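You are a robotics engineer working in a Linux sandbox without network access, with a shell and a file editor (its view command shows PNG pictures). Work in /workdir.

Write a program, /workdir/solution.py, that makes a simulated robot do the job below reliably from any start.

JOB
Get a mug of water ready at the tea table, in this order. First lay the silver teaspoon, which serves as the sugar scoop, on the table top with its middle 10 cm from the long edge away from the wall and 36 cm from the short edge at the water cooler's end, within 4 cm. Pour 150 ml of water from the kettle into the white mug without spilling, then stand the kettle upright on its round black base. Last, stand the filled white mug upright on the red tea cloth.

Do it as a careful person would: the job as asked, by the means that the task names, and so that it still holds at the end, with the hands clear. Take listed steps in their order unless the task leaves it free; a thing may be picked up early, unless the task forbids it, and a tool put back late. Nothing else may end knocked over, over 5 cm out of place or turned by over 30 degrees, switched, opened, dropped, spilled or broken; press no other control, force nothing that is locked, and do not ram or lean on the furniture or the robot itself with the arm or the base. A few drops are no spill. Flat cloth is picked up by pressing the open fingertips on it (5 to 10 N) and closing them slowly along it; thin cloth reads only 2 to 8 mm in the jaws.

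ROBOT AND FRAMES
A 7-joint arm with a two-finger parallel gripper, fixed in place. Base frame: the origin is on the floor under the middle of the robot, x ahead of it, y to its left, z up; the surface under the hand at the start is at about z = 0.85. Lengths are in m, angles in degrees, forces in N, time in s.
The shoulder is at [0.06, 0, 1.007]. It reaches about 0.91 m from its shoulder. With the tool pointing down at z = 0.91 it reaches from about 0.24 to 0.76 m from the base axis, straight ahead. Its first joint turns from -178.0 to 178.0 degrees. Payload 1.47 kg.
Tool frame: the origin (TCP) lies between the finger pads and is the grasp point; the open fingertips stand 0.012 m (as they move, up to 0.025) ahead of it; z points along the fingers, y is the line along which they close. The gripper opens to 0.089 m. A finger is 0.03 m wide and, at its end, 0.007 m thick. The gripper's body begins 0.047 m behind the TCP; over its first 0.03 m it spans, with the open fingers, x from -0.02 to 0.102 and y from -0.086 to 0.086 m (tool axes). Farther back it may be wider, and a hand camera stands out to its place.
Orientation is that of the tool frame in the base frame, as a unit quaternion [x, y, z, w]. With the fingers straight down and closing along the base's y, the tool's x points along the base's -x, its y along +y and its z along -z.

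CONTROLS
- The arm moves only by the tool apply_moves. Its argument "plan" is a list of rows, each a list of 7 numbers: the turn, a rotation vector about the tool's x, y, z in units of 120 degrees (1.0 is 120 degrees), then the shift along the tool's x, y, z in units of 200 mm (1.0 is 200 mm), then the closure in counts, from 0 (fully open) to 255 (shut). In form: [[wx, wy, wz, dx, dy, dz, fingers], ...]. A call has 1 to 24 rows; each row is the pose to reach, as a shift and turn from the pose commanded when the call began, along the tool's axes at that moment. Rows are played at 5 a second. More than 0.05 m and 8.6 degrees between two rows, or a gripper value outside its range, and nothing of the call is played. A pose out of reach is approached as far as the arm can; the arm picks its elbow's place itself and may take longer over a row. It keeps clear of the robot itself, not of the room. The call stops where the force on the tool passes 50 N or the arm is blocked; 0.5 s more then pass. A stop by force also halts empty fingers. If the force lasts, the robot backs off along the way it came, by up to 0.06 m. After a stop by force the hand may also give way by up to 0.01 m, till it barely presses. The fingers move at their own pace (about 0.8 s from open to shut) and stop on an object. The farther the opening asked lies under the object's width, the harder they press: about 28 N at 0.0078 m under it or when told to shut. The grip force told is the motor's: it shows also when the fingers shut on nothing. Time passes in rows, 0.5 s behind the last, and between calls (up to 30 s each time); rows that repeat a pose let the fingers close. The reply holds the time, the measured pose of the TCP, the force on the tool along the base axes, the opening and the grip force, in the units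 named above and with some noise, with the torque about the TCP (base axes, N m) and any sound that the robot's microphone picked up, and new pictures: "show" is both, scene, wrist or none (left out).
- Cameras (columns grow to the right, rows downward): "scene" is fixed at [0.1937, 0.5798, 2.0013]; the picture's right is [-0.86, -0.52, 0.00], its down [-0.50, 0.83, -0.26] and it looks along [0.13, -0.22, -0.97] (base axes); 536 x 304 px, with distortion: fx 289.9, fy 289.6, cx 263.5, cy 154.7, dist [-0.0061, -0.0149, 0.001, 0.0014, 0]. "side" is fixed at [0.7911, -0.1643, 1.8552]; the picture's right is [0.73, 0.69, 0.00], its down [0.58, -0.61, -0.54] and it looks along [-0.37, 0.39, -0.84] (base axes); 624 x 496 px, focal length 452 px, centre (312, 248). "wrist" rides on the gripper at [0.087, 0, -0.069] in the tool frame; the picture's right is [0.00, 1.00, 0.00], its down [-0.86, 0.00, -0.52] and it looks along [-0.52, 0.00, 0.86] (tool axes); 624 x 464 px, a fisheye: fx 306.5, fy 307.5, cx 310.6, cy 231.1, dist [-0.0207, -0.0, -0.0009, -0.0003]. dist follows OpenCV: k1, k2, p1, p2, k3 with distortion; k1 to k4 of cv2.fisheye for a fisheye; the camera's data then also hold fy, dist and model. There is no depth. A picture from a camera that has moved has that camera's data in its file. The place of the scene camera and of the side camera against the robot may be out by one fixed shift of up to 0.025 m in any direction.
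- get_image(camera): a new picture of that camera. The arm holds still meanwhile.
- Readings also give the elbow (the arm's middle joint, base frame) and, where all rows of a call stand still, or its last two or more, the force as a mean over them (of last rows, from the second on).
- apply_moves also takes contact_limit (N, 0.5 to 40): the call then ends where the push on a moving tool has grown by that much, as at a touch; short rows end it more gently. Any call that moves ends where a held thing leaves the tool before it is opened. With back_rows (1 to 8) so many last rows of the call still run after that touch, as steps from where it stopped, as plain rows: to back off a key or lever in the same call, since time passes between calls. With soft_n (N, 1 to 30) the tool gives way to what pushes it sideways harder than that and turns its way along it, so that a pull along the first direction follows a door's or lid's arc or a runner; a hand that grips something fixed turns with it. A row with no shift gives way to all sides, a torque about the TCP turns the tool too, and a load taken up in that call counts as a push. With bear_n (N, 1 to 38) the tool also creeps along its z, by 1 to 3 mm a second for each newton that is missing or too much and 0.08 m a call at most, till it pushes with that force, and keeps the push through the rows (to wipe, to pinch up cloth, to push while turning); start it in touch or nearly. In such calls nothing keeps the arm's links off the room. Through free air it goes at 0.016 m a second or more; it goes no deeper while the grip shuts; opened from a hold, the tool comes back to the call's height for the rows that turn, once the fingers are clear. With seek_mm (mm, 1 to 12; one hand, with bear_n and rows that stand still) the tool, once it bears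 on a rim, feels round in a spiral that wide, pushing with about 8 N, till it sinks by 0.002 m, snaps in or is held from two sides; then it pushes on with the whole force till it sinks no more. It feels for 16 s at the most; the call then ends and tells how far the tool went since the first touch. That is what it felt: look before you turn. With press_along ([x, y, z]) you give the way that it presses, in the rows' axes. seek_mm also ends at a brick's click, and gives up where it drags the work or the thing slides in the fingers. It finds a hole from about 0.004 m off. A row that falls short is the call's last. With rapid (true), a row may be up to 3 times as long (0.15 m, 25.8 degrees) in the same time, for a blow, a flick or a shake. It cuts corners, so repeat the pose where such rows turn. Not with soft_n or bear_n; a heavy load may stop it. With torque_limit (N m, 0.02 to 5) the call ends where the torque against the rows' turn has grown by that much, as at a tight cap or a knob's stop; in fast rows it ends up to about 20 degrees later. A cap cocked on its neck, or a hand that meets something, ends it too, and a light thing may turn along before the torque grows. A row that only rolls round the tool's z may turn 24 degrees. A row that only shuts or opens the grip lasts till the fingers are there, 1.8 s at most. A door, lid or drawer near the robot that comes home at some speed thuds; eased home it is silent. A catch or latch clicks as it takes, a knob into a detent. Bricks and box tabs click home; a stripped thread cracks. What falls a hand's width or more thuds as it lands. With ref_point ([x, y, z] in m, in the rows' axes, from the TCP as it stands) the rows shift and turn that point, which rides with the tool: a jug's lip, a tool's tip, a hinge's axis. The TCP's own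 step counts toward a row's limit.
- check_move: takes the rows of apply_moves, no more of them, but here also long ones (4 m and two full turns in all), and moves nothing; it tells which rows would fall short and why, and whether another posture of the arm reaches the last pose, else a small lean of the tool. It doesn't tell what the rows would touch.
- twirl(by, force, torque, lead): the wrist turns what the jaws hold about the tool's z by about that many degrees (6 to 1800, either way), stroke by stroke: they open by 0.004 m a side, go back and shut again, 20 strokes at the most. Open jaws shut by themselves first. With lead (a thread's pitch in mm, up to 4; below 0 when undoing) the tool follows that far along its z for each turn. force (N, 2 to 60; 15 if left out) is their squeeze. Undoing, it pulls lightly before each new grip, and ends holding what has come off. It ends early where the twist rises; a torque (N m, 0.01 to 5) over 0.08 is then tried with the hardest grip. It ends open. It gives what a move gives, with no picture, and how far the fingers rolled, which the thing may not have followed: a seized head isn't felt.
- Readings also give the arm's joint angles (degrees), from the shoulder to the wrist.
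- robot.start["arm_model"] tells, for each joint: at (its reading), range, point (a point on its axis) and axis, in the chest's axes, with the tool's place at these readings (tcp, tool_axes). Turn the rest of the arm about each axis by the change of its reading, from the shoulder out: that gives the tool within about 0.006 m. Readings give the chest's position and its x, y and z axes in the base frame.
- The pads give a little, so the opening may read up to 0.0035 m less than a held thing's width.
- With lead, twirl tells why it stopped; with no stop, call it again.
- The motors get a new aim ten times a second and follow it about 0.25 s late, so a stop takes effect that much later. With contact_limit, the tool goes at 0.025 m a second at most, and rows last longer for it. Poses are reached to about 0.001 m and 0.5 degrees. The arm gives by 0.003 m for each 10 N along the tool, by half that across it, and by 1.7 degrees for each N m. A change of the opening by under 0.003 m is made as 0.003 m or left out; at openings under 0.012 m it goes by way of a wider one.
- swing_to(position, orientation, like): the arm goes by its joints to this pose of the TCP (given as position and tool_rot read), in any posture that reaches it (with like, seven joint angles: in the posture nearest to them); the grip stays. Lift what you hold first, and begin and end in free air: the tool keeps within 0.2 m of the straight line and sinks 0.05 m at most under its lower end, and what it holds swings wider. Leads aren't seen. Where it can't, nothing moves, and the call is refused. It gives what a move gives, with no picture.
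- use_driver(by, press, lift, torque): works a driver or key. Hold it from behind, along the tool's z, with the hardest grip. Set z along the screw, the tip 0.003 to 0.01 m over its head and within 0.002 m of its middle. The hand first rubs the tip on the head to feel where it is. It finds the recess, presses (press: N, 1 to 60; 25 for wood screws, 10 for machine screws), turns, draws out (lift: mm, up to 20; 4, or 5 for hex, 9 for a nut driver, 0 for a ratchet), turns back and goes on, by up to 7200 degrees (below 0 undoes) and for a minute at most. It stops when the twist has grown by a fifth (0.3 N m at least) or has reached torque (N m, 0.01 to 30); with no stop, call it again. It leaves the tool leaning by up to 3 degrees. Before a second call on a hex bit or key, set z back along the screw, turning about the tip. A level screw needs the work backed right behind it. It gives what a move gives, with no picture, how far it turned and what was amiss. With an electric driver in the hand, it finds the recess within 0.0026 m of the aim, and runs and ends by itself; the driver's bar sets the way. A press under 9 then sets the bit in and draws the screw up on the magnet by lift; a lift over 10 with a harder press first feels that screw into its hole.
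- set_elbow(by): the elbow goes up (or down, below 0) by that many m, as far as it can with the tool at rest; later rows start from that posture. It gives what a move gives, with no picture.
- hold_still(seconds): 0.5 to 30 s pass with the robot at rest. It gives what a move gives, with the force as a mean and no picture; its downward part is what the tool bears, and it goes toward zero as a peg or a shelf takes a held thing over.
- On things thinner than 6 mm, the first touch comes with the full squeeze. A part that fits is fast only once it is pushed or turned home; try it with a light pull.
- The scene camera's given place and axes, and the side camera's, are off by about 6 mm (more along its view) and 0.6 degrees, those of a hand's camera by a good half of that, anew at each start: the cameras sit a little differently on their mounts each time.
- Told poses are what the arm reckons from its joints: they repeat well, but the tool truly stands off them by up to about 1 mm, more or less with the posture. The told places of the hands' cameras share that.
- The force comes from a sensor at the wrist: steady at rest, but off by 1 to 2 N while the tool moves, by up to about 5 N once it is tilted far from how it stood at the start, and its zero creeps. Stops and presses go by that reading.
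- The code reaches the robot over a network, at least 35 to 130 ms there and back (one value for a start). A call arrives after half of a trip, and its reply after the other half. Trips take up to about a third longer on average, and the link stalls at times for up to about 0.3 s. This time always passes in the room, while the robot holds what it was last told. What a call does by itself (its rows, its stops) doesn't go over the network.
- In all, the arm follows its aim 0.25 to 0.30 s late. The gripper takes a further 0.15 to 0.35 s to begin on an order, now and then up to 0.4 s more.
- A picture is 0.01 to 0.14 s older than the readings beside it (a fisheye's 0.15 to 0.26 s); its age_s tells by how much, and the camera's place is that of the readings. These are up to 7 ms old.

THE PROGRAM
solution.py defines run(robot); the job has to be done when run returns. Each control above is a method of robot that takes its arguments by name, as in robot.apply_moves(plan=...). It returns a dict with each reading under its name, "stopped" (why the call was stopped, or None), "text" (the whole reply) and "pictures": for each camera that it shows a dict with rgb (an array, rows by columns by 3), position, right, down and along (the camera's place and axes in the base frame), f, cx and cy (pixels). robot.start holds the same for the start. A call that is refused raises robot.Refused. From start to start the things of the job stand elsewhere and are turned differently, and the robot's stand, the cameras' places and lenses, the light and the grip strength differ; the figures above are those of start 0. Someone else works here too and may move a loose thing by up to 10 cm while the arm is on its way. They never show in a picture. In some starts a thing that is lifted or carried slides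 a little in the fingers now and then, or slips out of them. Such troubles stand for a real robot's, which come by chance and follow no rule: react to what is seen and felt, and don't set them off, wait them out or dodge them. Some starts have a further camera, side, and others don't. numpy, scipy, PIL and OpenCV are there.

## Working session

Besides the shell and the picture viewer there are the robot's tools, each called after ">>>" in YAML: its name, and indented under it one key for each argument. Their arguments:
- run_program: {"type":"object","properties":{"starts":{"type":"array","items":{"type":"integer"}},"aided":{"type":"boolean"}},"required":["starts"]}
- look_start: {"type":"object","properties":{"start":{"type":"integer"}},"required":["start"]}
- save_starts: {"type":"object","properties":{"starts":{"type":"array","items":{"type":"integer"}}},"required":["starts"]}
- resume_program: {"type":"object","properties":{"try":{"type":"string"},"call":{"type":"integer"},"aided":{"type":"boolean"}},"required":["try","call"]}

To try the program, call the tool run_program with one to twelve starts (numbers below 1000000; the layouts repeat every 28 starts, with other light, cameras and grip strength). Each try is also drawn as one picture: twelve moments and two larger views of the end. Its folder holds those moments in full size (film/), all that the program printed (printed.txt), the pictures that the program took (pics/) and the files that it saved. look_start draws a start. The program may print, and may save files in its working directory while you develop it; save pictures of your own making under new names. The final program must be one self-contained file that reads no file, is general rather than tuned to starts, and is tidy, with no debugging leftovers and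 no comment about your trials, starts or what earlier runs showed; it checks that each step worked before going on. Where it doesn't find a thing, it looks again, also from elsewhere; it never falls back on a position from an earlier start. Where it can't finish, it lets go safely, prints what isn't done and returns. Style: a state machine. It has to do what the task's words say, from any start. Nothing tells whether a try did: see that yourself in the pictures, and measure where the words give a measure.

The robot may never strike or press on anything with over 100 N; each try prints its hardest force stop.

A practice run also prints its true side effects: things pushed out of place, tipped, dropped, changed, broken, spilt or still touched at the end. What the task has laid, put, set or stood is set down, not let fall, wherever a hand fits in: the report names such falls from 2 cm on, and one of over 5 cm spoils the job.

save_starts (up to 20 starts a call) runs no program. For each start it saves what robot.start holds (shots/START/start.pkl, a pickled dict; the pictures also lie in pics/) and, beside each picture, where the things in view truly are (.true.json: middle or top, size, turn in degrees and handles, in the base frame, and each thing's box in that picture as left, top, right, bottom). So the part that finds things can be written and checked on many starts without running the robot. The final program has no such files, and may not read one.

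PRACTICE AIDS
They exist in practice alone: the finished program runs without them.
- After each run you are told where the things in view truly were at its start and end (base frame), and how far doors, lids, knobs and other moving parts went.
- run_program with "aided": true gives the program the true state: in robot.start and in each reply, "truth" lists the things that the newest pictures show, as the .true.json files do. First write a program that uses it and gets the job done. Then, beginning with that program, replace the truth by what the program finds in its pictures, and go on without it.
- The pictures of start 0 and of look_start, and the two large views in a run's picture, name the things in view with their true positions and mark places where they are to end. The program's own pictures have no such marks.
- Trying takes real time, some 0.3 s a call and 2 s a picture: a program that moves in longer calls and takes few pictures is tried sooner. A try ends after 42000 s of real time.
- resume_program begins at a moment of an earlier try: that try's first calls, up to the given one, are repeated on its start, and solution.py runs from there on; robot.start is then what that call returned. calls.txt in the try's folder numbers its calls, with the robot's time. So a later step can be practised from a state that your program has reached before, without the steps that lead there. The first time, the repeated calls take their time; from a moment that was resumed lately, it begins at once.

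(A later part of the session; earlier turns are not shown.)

```bash
cd /workdir; cat src/e_job.py
```

```text
# ---------------------------------------------------------------------------------------------
# The job
# ---------------------------------------------------------------------------------------------

class State(Enum):
    SURVEY = auto()
    MAKE_ROOM = auto()
    TAKE_SPOON = auto()
    LAY_SPOON = auto()
    TAKE_KETTLE = auto()
    POUR = auto()
    SEAT_KETTLE = auto()
    TAKE_MUG = auto()
    SET_MUG = auto()
    RECOVER = auto()
    GIVE_UP = auto()
    DONE = auto()


MOST_VISITS = {State.SURVEY: 30, State.RECOVER: 16, State.TAKE_MUG: 10, State.SET_MUG: 10}
NEEDS = {State.TAKE_SPOON: {"spoon"}, State.TAKE_KETTLE: {"kettle", "mug"}, State.TAKE_MUG: {"mug"}}

# Rounds of three views of the table: a shift along it, a turn of the gaze and the gaze's slopes.
SURVEY_ROUNDS = ((0, 0, (80, 74)), (0.08, -25, (72, 78)), (-0.08, 25, (68, 75)))


class Job:
    """One method for each state. Each does its step, checks it and names the next state."""

    def __init__(self, robot):
        self.arm, self.world, self.kin = Arm(robot), World(), Kinematics(robot.start)
        self.eyes = Eyes(self.arm, self.kin, self.world)
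        self.planner = Planner(self.kin, self.world)
        self.visits = Counter()
        self.held = self.grip = self.first_grip = None
        self.pouring = self.way_back = self.spare_spots = None
        self.aloft = self.topped_up = False
        self.poured = self.empty_hand = self.kettle_weight = 0.0

    def run(self):
        state = State.SURVEY
        while state is not State.DONE:
            self.visits[state] += 1
            if self.visits[state] > MOST_VISITS.get(state, 7):
                state = State.GIVE_UP
            try:
                state = getattr(self, state.name.lower())()
            except (Setback, self.arm.robot.Refused) as trouble:
                print(f"{state.name}: {trouble}")
                state = State.RECOVER

    def to_do(self):
        """The parts of the job that are still open, in their order, with their first states."""
        world = self.world
        parts = (("the teaspoon is not laid at its place", State.TAKE_SPOON, world.spoon_laid),
                 ("the water is not poured", State.TAKE_KETTLE, self.filled),
                 ("the kettle is not on its base", State.TAKE_KETTLE, world.kettle_seated),
                 ("the mug is not on the tea cloth", State.TAKE_MUG, world.mug_on_cloth))
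        return [(words, state) for words, state, done in parts if not done]

    @property
    def filled(self):
        return self.poured > WATER_ML - 17

    @property
    def holding(self):
        return self.arm.width > HANDLING[self.held].widths[0]

    @property
    def carried(self):
        return self.arm.pose @ self.grip.inverse()

    # Moves that the states share.

    def ease_off(self):
        """Shifts the hand, empty or with the kettle, out of a place that is too tight to plan from."""
        arm = self.arm
        load = placed(self.grip.inverse(), KETTLE_SHELL) if self.held else NO_LOAD
        pose = self.planner.roomier(arm.pose, arm.posture, arm.width, [self.held], load)
        if pose:
            arm.move([pose], GENTLE)

    def go_to(self, goal):
        """Takes the empty hand to goal. An arm that is twisted or hemmed in swings free first."""
        arm, planner = self.arm, self.planner
        self.ease_off()
        way = planner.way_to(arm.pose, arm.posture, goal, arm.width)
        if way.merit < -0.05:
            untangling = planner.untangling(arm.pose, arm.posture, goal, arm.width).plan
            if untangling:
                path, posture = untangling
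                arm.move(path)
                legs = 1 + int(np.abs(posture - arm.posture)[:6].max() / (70 * DEG))
                for q in np.linspace(arm.posture, posture, legs + 1)[1:]:
                    arm.swing(self.kin.tool_at(q), q)
                way = planner.way_to(arm.pose, arm.posture, goal, arm.width)
        if not way.plan:
            raise Setback("there is no free way")
        arm.move(way.plan)

    def look_round(self, shift, swivel, slopes):
        """Views of the table from above its two ends and its middle."""
        table, views = self.world.table, []
        near_end = np.copysign(0.25, (table.inverse() @ self.arm.pose.p)[0])
        for x in (near_end, 0, -near_end):
            pose = self.planner.view(table @ [x + shift, -0.1, 0], (0.52, 0.48, 0.44), np.radians(slopes),
                                     table.yaw + (90 + swivel) * DEG - 1.2 * x)
            if pose:
                self.go_to(pose)
                self.arm.set_opening(FULL_OPENING)
                views.append(self.eyes.look())
        if not views:
            raise Setback("there is no place to look from")
        return views

    def approach(self, name, grip):
        """Goes to a hand's length from a thing and makes sure that it is still there."""
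        how = HANDLING[name]
        self.arm.set_opening(how.opening)
        self.go_to((getattr(self.world, name) @ grip).backed(how.approach))
        self.arm.raise_elbow()
        if not self.eyes.look_closely(name):
            raise Setback(f"the {name} is not where it was")

    def grasp(self, name, grip):
        """Puts the fingers round the thing ahead and closes them on it."""
        arm, thing, how = self.arm, getattr(self.world, name), HANDLING[name]
        before = (thing @ grip).backed(how.approach)
        arm.move([before], GENTLE)
        if arm.feel(thing @ grip, 4, 0.024) or not self.eyes.between_fingers(name):
            arm.move([before], GENTLE)
            raise Setback(f"the fingers did not get round the {name}")
        if name == "kettle":
            self.empty_hand = arm.weigh(1)
        self.held, self.grip = name, thing.inverse() @ arm.pose
        self.first_grip, self.way_back = self.grip, [arm.pose]
        arm.set_opening(0)
        if not how.widths[0] < arm.width < how.widths[1]:
            raise Setback(f"the fingers missed the {name}")

    def carry(self, path, pace=GENTLE):
        """Moves the held thing along a path of its own poses."""
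        self.arm.move([pose @ self.grip for pose in path], pace)
        if not self.holding:
            raise Setback(f"the {self.held} has left the fingers")

    def watch_kettle(self):
        self.grip = self.eyes.kettle_grip(self.first_grip)

    def lift_kettle(self, grip):
        """Takes the kettle through its loop, raises it upright and weighs it."""
        self.approach("kettle", grip)
        self.grasp("kettle", grip)
        self.grip, self.aloft = sagged(self.grip), True
        self.carry([self.world.kettle.shifted(UP * 0.035)], SLOW)
        self.watch_kettle()
        self.carry([self.world.kettle.at_height(TABLE_Z + LOW_CARRY)])
        self.kettle_weight = self.arm.weigh(1.5) - self.empty_hand
        if self.kettle_weight < 4:
            self.aloft = False
            raise Setback("the kettle did not come up")
        self.watch_kettle()

    def way_for(self, spot):
        """The held thing's way to this spot, if there is one. It is set upright about the grip."""
        start = Pose(R=turn(UP * self.carried.yaw))
        start.p = self.arm.pose.p - start.R @ self.grip.p
        return self.planner.haul(self.held, start, self.grip, self.arm.posture, spot).plan

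    def bring(self, spot):
        """Carries the held thing to this spot and leaves it there."""
        self.aloft = True
        way = self.way_for(spot)
        if not way:
            raise Setback(f"there is no way to put the {self.held} down")
        self.set_down(way)

    def set_down(self, way):
        """Carries the held thing along its way, lowers it till it is borne, and lets go.

        The mug goes low over the table. If it slides down in the fingers, it is left where it lands.
        """
        name, place = self.held, way[-1]
        if name == "mug":
            self.carry(way[:1], SLOW)
            if self.arm.travel([pose @ self.grip for pose in way[1:-1]], GENTLE, contact_limit=3.3):
                place = self.carried.at_height(TABLE_Z)
        else:
            self.carry(way[:-1] + [place.shifted(UP * 0.03)], BRISK if name == "spoon" else GENTLE)
            if name == "kettle":
                self.watch_kettle()
            self.carry([place.shifted(UP * 0.014)], SLOW)
        self.lower(place @ self.grip, 0.012)
        setattr(self.world, name, place)
        self.let_go()

    def lower(self, tool, beyond):
        """Creeps to this tool pose, or so far beyond it, till the held thing is borne."""
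        force = max(0.7 * self.kettle_weight, 2.5) if self.held == "kettle" else 2.5
        if not self.arm.feel(tool.shifted(-beyond * UP), force):
            raise Setback(f"nothing bears the {self.held}")
        if self.held == "kettle" and self.arm.pose.p[2] > tool.p[2] + 0.007:
            raise Setback("the kettle came down on something")

    def let_go(self):
        how = HANDLING[self.held]
        self.arm.set_opening(how.opening)
        self.held, self.spare_spots, self.aloft = None, None, False
        self.arm.move([self.arm.pose.backed(how.approach)], GENTLE)

    def stop_pouring(self):
        if self.pouring:
            self.carry(self.pouring.path(self.carried.tilt, 0))
            self.pouring = None
            self.watch_kettle()

    def put_back(self):
        """Frees the hand. What it holds aloft is stood on the table, at a new spot each time."""
        if self.held and not (self.aloft and self.holding):
            self.pouring = None
            self.let_go()
        if not self.held:
            return
        self.stop_pouring()
        if self.held == "kettle":
            self.ease_off()
        self.spare_spots = self.spare_spots or self.planner.spots_near(
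            self.world.kettle if self.held == "kettle" else self.carried)
        way = next(filter(None, map(self.way_for, self.spare_spots)), None)
        if way:
            self.set_down(way)
        else:
            self.retrace()

    def retrace(self):
        """Takes the held thing back by the way that the hand came, down to where it stood."""
        *way, origin = self.way_back
        self.way_back = [origin]
        if way:
            self.arm.move(way, GENTLE)
        self.lower(origin, 0.008)
        self.let_go()

    def meter_out(self, onset):
        """Tilts the kettle step by step, weighing it in between, till the mug has its water."""
        arm, pouring, tilt = self.arm, self.pouring, self.carried.tilt
        meter, wanted = Meter(tilt, onset, arm.time), WATER_ML - self.poured
        wait = None
        try:
            while wait is None:
                load = arm.weigh(0.5)
                meter.weighed(arm.time - WEIGHING_TIME / 2, load)
                step = meter.next_step(wanted)
                if step and tilt > STEEPEST_POUR:
                    raise Setback("no more water comes")
                if step:
                    rows = int(np.ceil(step / (1.5 * DEG)))
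                    if arm.play([a @ self.grip for a in pouring.path(tilt, tilt + step, rows)[1:]]):
                        raise Setback("the kettle is held up")
                    tilt, ended = tilt + step, arm.time - SETTLING_TIME
                    meter.tilted(ended - rows * ROW_TIME, ended, self.carried.tilt)
                wait = meter.time_to_stop(wanted, arm.time)
            time.sleep(wait)
        finally:
            poured = meter.poured(arm.time + (wait or 0) + STOP_LAG)
            self.poured += poured
            self.kettle_weight -= poured / ML_PER_N
            arm.play([a @ self.grip for a in pouring.path(tilt, tilt - 12 * DEG, 4)[1:]])

    # The states.

    def survey(self):
        """Finds where everything is now, and so checks the steps that are done."""
        world, eyes = self.world, self.eyes
        if world.table is None:
            eyes.find_table([])
        missing = None
        for viewpoints in SURVEY_ROUNDS:
            views = self.look_round(*viewpoints)
            if not world.complete:
                eyes.find_table(views)
            missed = eyes.find_things(views)
            missing = missed if missing is None else missing & missed
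            if not missing:
                break
        open_parts = self.to_do()
        if not open_parts:
            print(f"Done, with about {self.poured:.0f} ml of water in the mug.")
            return State.DONE
        state = open_parts[0][1]
        if not world.complete or missing & NEEDS[state]:
            raise Setback(f"not found: {', '.join(sorted(missing))}")
        return state

    def cramped(self, choice):
        return choice.room < LEAST_ROOM and (not choice.plan or self.visits[State.MAKE_ROOM] < 2)

    def make_room(self):
        """Shifts the kettle, when it is in the spoon's way or its handle is out of reach."""
        shift = self.planner.kettle_shift().plan
        if not shift:
            raise Setback("there is no room to work")
        grip, way = shift
        if grip in LOOP_GRIPS:
            self.lift_kettle(grip)
            self.set_down(way)
        else:
            self.approach("kettle", grip)
            self.grasp("kettle", grip)
            self.carry(way, SLOW)
            self.world.kettle = way[-1]
            self.let_go()
        return State.SURVEY

    def take_spoon(self):
        choice = self.planner.spoon_grip()
        if self.cramped(choice):
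            return State.MAKE_ROOM
        self.approach("spoon", choice.plan)
        self.grasp("spoon", choice.plan)
        return State.LAY_SPOON

    def lay_spoon(self):
        self.bring(self.world.spoon_goal)
        return State.SURVEY

    def take_kettle(self):
        choice = self.planner.kettle_grip(not self.filled)
        if self.cramped(choice):
            return State.MAKE_ROOM
        self.lift_kettle(choice.plan)
        return State.SEAT_KETTLE if self.filled else State.POUR

    def pour(self):
        plan = self.planner.pour(self.world.kettle, self.grip, self.arm.posture).plan
        if not plan:
            raise Setback("there is no room to pour")
        pouring, way = plan
        self.carry(way)
        self.arm.raise_elbow()
        self.way_back[:0] = [pose @ self.grip for pose in reversed(way)]
        self.pouring, onset = pouring, onset_tilt(self.kettle_weight)
        dry = onset - 5 * DEG
        for first, last in ((0, 50 * DEG), (50 * DEG, dry)):
            self.watch_kettle()
            if not self.eyes.seen_from_above("mug", self.carried):
                raise Setback("the mug is not where it was")
            self.carry(pouring.path(first, last))
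        self.watch_kettle()
        self.meter_out(onset)
        self.stop_pouring()
        return State.SEAT_KETTLE if self.filled else State.RECOVER

    def seat_kettle(self):
        if not self.eyes.seen_from_above("base", self.carried):
            raise Setback("the base is not where it was")
        self.arm.raise_elbow()
        self.ease_off()
        self.bring(self.world.seat)
        return State.SURVEY

    def take_mug(self):
        """Takes the mug, unless a look into it shows that it needs topping up."""
        choice = self.planner.mug_grip()
        if not choice.plan:
            raise Setback("there is no room to take the mug")
        self.approach("mug", choice.plan)
        if not self.topped_up:
            self.poured = self.eyes.water_in_mug() or self.poured
        if not self.filled:
            self.topped_up = True
            return State.SURVEY
        self.grasp("mug", choice.plan)
        return State.SET_MUG

    def set_mug(self):
        self.bring(self.world.cloth.p)
        return State.SURVEY

    def recover(self):
        self.put_back()
        return State.SURVEY

    def give_up(self):
        for _ in range(4):
            with contextlib.suppress(Setback, self.arm.robot.Refused):
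                self.put_back()
        for words, _ in self.to_do():
            print(f"Not done: {words}.")
        return State.DONE


def run(robot):
    Job(robot).run()
```

```bash
cd /workdir; cat src/d_arm.py src/d_eyes.py
```

```text
# ---------------------------------------------------------------------------------------------
# The arm
# ---------------------------------------------------------------------------------------------

Pace = namedtuple("Pace", "speed spin")
BRISK, GENTLE, SLOW = Pace(0.15, 26 * DEG), Pace(0.08, 16 * DEG), Pace(0.025, 6 * DEG)
ROW_TIME, MOST_ROWS = 0.2, 24


def pose_in(reply):
    return Pose(reply["position"], Rotation.from_quat(reply["tool_rot"]).as_matrix())


class Arm:
    """Turns tool paths into the robot's rows, and keeps the newest readings."""

    def __init__(self, robot):
        self.robot, self.reply = robot, robot.start
        self.opening = self.reply["opening"]

    @property
    def pose(self):
        return pose_in(self.reply)

    @property
    def posture(self):
        return np.radians(self.reply["joint angles"])

    @property
    def width(self):
        return self.reply["opening"]

    @property
    def time(self):
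        return self.reply["time"]

    def play(self, poses, **options):
        """One call with a row for each pose. Tells why it stopped, if it did."""
        closure = int(np.clip(round(255 * (1 - self.opening / FULL_OPENING)), 0, 255))
        steps = [self.pose.inverse() @ pose for pose in poses]
        plan = [[*(turn_of(a.R) / (120 * DEG)).tolist(), *(a.p / 0.2).tolist(), closure]
                for a in steps]
        self.reply = self.robot.apply_moves(plan=plan, **options)
        miss = poses[-1].inverse() @ self.pose
        strayed = np.linalg.norm(miss.p) > 0.015 or np.linalg.norm(turn_of(miss.R)) > 5 * DEG
        return self.reply["stopped"] or ("the tool is off its way" if strayed else None)

    def travel(self, path, pace, **options):
        """Follows a path, easing in and out of each call. Tells why it stopped, if it did."""
        poses, times = [self.pose], [0.0]
        for pose in path:
            step = poses[-1].inverse() @ pose
            need = max(np.linalg.norm(step.p) / pace.speed,
                       np.linalg.norm(turn_of(step.R)) / pace.spin)
            poses.append(pose)
            times.append(times[-1] + need + 1e-4)
        calls = int(np.ceil(times[-1] / (ROW_TIME * (MOST_ROWS - 1))))
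        rows = max(2, int(np.ceil(times[-1] / calls / ROW_TIME)))
        part = np.append(np.arange(1, rows + 1) / rows, 1)
        turns = Slerp(times, Rotation.from_matrix([a.R for a in poses]))
        for call in range(calls):
            at = np.minimum((call + part ** 2 * (3 - 2 * part)) / calls, 1) * times[-1]
            places = np.array([np.interp(at, times, x) for x in zip(*(a.p for a in poses))]).T
            stop = self.play([Pose(*a) for a in zip(places, turns(at).as_matrix())], **options)
            if stop:
                return stop
        return None

    def move(self, path, pace=BRISK, **options):
        stop = self.travel(path, pace, **options)
        if stop:
            raise Setback(f"a move was cut short ({stop})")

    def feel(self, goal, force, speed=0.012):
        """Creeps toward goal. True if the push on the tool grew by force on the way."""
        rows = np.linalg.norm(goal.p - self.pose.p) / (speed * ROW_TIME)
        steps = between(self.pose, goal, max(1, int(np.ceil(rows))))
        return any(self.play(steps[i:i + MOST_ROWS], contact_limit=force)
                   for i in range(0, len(steps), MOST_ROWS))

    def set_opening(self, opening):
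        if abs(opening - self.opening) > 0.001:
            self.opening = opening
            self.play([self.pose] * 6)

    def swing(self, pose, posture):
        orientation = Rotation.from_matrix(pose.R).as_quat()
        self.reply = self.robot.swing_to(position=pose.p.tolist(), orientation=orientation.tolist(),
                                         like=(posture / DEG).tolist())

    def raise_elbow(self):
        if self.reply["elbow"][2] < TABLE_Z + 0.33:
            self.reply = self.robot.set_elbow(by=0.2)

    def weigh(self, seconds):
        """The downward load on the tool. Its zero creeps at rest and jumps with every move."""
        self.reply = self.robot.hold_still(seconds=seconds)
        return -self.reply["mean force"][2]

    def picture(self, camera):
        return self.robot.get_image(camera=camera)["pictures"][camera]


# ---------------------------------------------------------------------------------------------
# The water
# ---------------------------------------------------------------------------------------------

ML_PER_RAD, WEIR, ONSET_SPREAD = 28.3 / DEG, 0.036, 1.4 * DEG
READING_NOISE_ML, ZERO_CREEP_ML, ZERO_JUMP_ML = 1.8, 1.3, 19.0
MOST_PENDING, LEAD_ML, LEAST_WEIGHINGS = 120.0, 20.0, 5
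WEIGHING_TIME, SETTLING_TIME, STOP_LAG = 1.0, 0.28, 0.4


def onset_tilt(weight):
    """The tilt at which a kettle of this weight begins to pour."""
    return 73.4 * DEG - 0.8 * (weight - 13.2) * ML_PER_N / ML_PER_RAD


class Meter:
    """Reckons the water poured, with a cloud of guesses that the weighings thin out.

    Tilting lifts water above the lip. This pending water runs out as over a weir, at a rate of
    WEIR * pending ** 1.5. Each guess also tracks the sensor's zero, which creeps at rest and jumps
    with every move. Amounts are in ml.
    """

    def __init__(self, tilt, onset, now):
        self.tilt, self.time, self.weighings = tilt, now, LEAST_WEIGHINGS
        self.random = np.random.default_rng(0)
        gain, weir, late = self.random.standard_normal((3, 20000))
        self.gain, self.weir = ML_PER_RAD * (1 + 0.04 * gain), WEIR * np.exp(0.12 * weir)
        self.pending = self.gain * (tilt - onset - ONSET_SPREAD * late)
        self.gone, self.zero = np.zeros((2, len(gain)))
        self.zero_variance = 1e8

    def outflow(self, now):
        """The water that runs out from the last event until now."""
        pending = np.maximum(self.pending, 0)
        return pending - pending / (1 + self.weir * np.sqrt(pending) * (now - self.time) / 2) ** 2

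    def poured(self, now):
        return np.mean(self.gone + self.outflow(now))

    def wait(self, now):
        out = self.outflow(now)
        self.pending, self.gone, self.time = self.pending - out, self.gone + out, now

    def tilted(self, began, ended, tilt):
        for now in began + (ended - began) * np.arange(1, 12, 2) / 12:
            self.wait(now)
            self.pending += self.gain * (tilt - self.tilt) / 6
        self.pending += 2 * self.random.standard_t(2, len(self.gain))
        self.zero_variance += ZERO_JUMP_ML ** 2
        self.tilt, self.weighings = tilt, 0

    def weighed(self, now, load):
        self.wait(now)
        miss = load * ML_PER_N + self.gone - self.zero
        variance = self.zero_variance + READING_NOISE_ML ** 2
        trust = self.zero_variance / variance
        self.zero += trust * miss
        self.zero_variance = trust * READING_NOISE_ML ** 2 + ZERO_CREEP_ML ** 2
        odds = (1 + miss ** 2 / variance / 6) ** -3.5
        keep = self.random.choice(len(odds), len(odds), p=odds / odds.sum())
        self.gain, self.weir, self.pending, self.gone, self.zero = (
            part[keep] for part in (self.gain, self.weir, self.pending, self.gone, self.zero))
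        self.pending += 0.3 * self.random.standard_t(2, len(keep))
        self.weighings += 1

    def next_step(self, wanted):
        """How much farther to tilt now, for a gentle stream that ends at the wanted amount."""
        lacking = wanted + LEAD_ML - np.mean(self.gone + self.pending)
        most = min(MOST_PENDING, wanted + LEAD_ML)
        safe = most - np.percentile(self.pending, 95)
        settled = self.weighings >= LEAST_WEIGHINGS or self.weighings > 1 and self.pending.mean() < 0
        worth_it = lacking > LEAD_ML / 2 and safe > min(lacking, 0.45 * most)
        return min(lacking, safe) / ML_PER_RAD if settled and worth_it else 0.0

    def time_to_stop(self, wanted, now):
        """In how many seconds to tilt back, or None if there is time for another weighing."""
        waits = np.arange(0, WEIGHING_TIME + 0.25, 0.1)
        return next((wait for wait in waits if self.poured(now + wait + STOP_LAG) >= wanted), None)


# ---------------------------------------------------------------------------------------------
# The eyes
# ---------------------------------------------------------------------------------------------

LEAST_SHARE, LEAST_HELD_SHARE = 0.55, 0.3
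MOUNT_SPREAD = np.array([0.004] * 3 + [0.4 * DEG] * 3)
SCENE_SPREAD = np.array([0.015] * 3 + [0.7 * DEG] * 3)
HAND_TOP_ROW = 405
OUTLINES = {"table": table_outline, "kettle": kettle_outline, "base": base_outline,
            "mug": mug_outline, "spoon": spoon_outline}


def finger_bodies(opening):
    """The fingers and their links as convex bodies in the tool's frame."""
    profiles = (((-0.001, -0.001), (0.009, -0.001), (0.014, -0.045), (-0.001, -0.05)),
                ((0, -0.042), (0.02, -0.04), (0.044, -0.062), (0.03, -0.085), (-0.008, -0.085)))
    return [np.array([(x, side * (opening / 2 + y), fingertip(opening) + z)
                      for x in (-0.017, 0.02) for y, z in profile])
            for profile in profiles for side in (-1, 1)]


def arm_bodies(joints, tool):
    """The arm as convex bodies, from the points of its joints."""
    ball = 0.075 * np.vstack([np.eye(3), -np.eye(3), unit(block(-1, 1, 1, -1, 1))])
    chain = [*joints[[0, 3, 4, 5]], tool @ [0, 0, -0.2], tool @ [0.03, 0, -0.05]]
    return [np.vstack([a + ball, b + ball]) for a, b in zip(chain, chain[1:])]


class Eyes:
    """Keeps the world up to date from the cameras' pictures."""

    def __init__(self, arm, kinematics, world):
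        self.arm, self.kin, self.world = arm, kinematics, world
        self.scene_mount, self.doubted = None, {}
        picture = arm.robot.start["pictures"]["wrist"]
        fingers = Guess([View(picture)], fingers_outline, arm.pose, FIXED)
        self.mount = fit_together([fingers], (24, 12, 6, 3, 2), MOUNT_SPREAD)[1]
        self.fingers = fingers._replace(views=[View(picture).remounted(self.mount)])
        self.first_view = self.hand_view(picture)

    def hand_view(self, picture):
        fingers = [self.arm.pose @ body for body in finger_bodies(self.arm.width)]
        view = View(picture).remounted(self.mount).without(*fingers)
        view.usable[HAND_TOP_ROW:] = 0
        return view

    def look(self):
        return self.hand_view(self.arm.picture("wrist"))

    def find_table(self, views):
        """Finds the table in the hand camera's views or, with none yet, roughly by the scene's."""
        others = views or [View(self.arm.picture("scene"))]
        self.world.table = find_table([self.first_view] + others).pose

    def find_things(self, views):
        """Finds all that stands on the table. Gives the names of the things that it misses."""
        world = self.world
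        places = world.table @ grid(*(TABLE_HALF - 0.025), 0.007)
        for view in views:
            pixels = view.project(places)
            view.balance(np.median(read_colours(view.rgb, pixels[view.sees(pixels)]), 0))
        found, others, unmasked = {}, [], views

        def note(sighting, bodies=()):
            nonlocal views
            if sighting.share < LEAST_SHARE:
                return None
            views = [view.without(*(sighting.pose @ body for body in bodies)) for view in views]
            return sighting.pose

        found["cloth"] = note(find_cloth(views, world.table))
        seats = [world.seat] if world.base else []
        kettle = note(find_kettle(views, places[::2], seats), KETTLE_BODIES)
        if kettle and kettle.p[2] > TABLE_Z + BASE_SEAT / 2:
            kettle = kettle.at_height(TABLE_Z + BASE_SEAT)
            base = Sighting(Pose(kettle.at_height(TABLE_Z).p), 1)
            if world.base and apart(world.base, kettle) < 0.04:
                base = Sighting(world.base, 1)
        else:
            kettle, base = kettle and kettle.at_height(TABLE_Z), find_base(views, places[::2])
        found.update(kettle=kettle, base=note(base, BASE_BODIES))
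        others.append((note(find_jar(views, places[::2]), JAR_BODIES), False))
        mugs = find_mugs(views, places)
        others += [(note(mug, MUG_BODIES), True) for mug, white in mugs if not white]
        whites = [mug for mug, white in mugs if white and mug.share >= LEAST_SHARE]
        found["mug"] = max(whites, key=lambda mug: mug.share).pose if whites else None
        laid_at = world.spoon if world.spoon and not world.spoon_on_mug else None
        found["spoon"] = found["mug"] and note(
            find_spoon(views, places, world.table, found["mug"], laid_at))
        others = [(pose, is_mug) for pose, is_mug in others if pose]
        world.others = others + [old for old in world.others
                                 if all(apart(old[0], pose) > 0.11 for pose, _ in others)]
        vars(world).update({name: pose for name, pose in found.items() if pose})
        if self.scene_mount is None and world.complete:
            self.calibrate(unmasked)
        return {name for name, pose in found.items() if not pose}

    def guesses(self, views, spread):
        """All things with outlines, where they are thought to be."""
        world = self.world
        hidden = [view.without(world.kettle @ KETTLE_BODIES[0]) for view in views]
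        return [Guess(views if name == "kettle" else hidden, outline, getattr(world, name),
                      spread * [1, 1, 1, 1, 1, name not in ("base", "mug")])
                for name, outline in OUTLINES.items()]

    def calibrate(self, views):
        """Finds how both cameras truly sit, from the things seen from several sides."""
        guesses = self.guesses(views, SLIDE_AND_TURN)
        sightings, correction = fit_together(guesses + [self.fingers], (8, 5, 3, 2, 2), MOUNT_SPREAD)
        self.mount = self.mount @ correction
        vars(self.world).update({name: seen.pose for name, seen in zip(OUTLINES, sightings)})
        guesses = self.guesses([View(self.arm.picture("scene"))], FIXED)[:3]
        self.scene_mount = fit_together(guesses, (14, 8, 4, 2), SCENE_SPREAD)[1]

    def sight(self, name, view, reaches):
        """A thing's sighting, near where it is thought to be."""
        spread = SLIDE_AND_TURN / 3 * [1, 1, 1, 1, 1, name not in ("base", "mug")]
        poses = [getattr(self.world, name).shifted(by) for by in (0 * UP, *ring(0.003, 0, 3))]
        return best_fit([view], OUTLINES[name], poses, spread, reaches)

    def bears_out(self, name, sighting, least_share):
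        """Whether a thing is still at its place. A place is doubted once: then a survey decides."""
        place = getattr(self.world, name)
        if sighting.share > least_share and apart(sighting.pose, place) < 0.012:
            return True
        doubted, self.doubted[name] = self.doubted.get(name), place
        return doubted is not None and apart(doubted, place) < 0.006

    def look_closely(self, name):
        """Betters a thing's place from a hand's length away. False if it is no longer there."""
        sighting = self.sight(name, self.look(), (14, 7, 3, 2))
        if not self.bears_out(name, sighting, LEAST_SHARE):
            return False
        if sighting.share > LEAST_SHARE:
            setattr(self.world, name, sighting.pose)
        return True

    def between_fingers(self, name):
        """Whether the thing is still there, now that the fingers are round it."""
        return self.bears_out(name, self.sight(name, self.look(), (20, 10, 5, 3)), 0.25)

    def water_in_mug(self):
        """The water in ml, by its bluish edge on the mug's far inner wall. None if it is unclear."""
        view, mug = self.look(), self.world.mug
        x, y, _ = mug.p - view.pose.p
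        wall = mug.p + MUG_BORE_R * heading(np.arctan2(y, x) + np.arange(-80, 81, 4) * DEG)
        levels = np.arange(0.012, MUG_H - 0.008, 0.00025)
        red, green, blue = (read(channel, view.project(wall + levels[:, None, None] * UP)) + 4
                            for channel in np.moveaxis(view.rgb, 2, 0))
        blueness = np.log((green + blue) / red).mean(1)
        fall = blueness[:-12] - blueness[12:]
        level = levels[np.argmax(fall) + 6]
        return 1e6 * np.pi * MUG_BORE_R ** 2 * (level - MUG_FLOOR) if fall.max() > 0.024 else None

    def seen_from_above(self, name, kettle):
        """Whether a thing is still there, as far as the scene camera sees past arm and kettle."""
        joints = self.kin.forward(self.arm.posture[None])[2][0]
        view = View(self.arm.picture("scene")).remounted(self.scene_mount).without(
            *arm_bodies(joints, self.arm.pose), *(kettle @ body for body in KETTLE_BODIES))
        place = getattr(self.world, name)
        outline = place @ OUTLINES[name](place.inverse() @ view.pose.p)[0]
        hidden = view.sees(view.project(outline)).mean() < 0.6
        return hidden or self.bears_out(name, self.sight(name, view, (4, 2)), 0.52)

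    def kettle_grip(self, taken):
        """How the kettle hangs in the hand now, given the grip with which it was taken.

        Its weight slants the handle's bar between the fingers, by as much as their opening tells.
        """
        tool, width = self.arm.pose, self.arm.width
        lever = np.cross(KETTLE_MIDDLE - taken.p, -UP @ tool.R @ taken.R.T)[1]
        slant = np.arccos(2 * HANDLE_R / np.hypot(width, FINGER_WIDTH)) - np.arctan2(FINGER_WIDTH, width)
        seen = find_held_kettle(self.look(), tool, taken, np.sign(lever * taken.R[0, 1]) * max(slant, 0))
        if seen.share < LEAST_HELD_SHARE:
            raise Setback("the kettle is not seen in the hand")
        return seen.pose.inverse() @ tool
```

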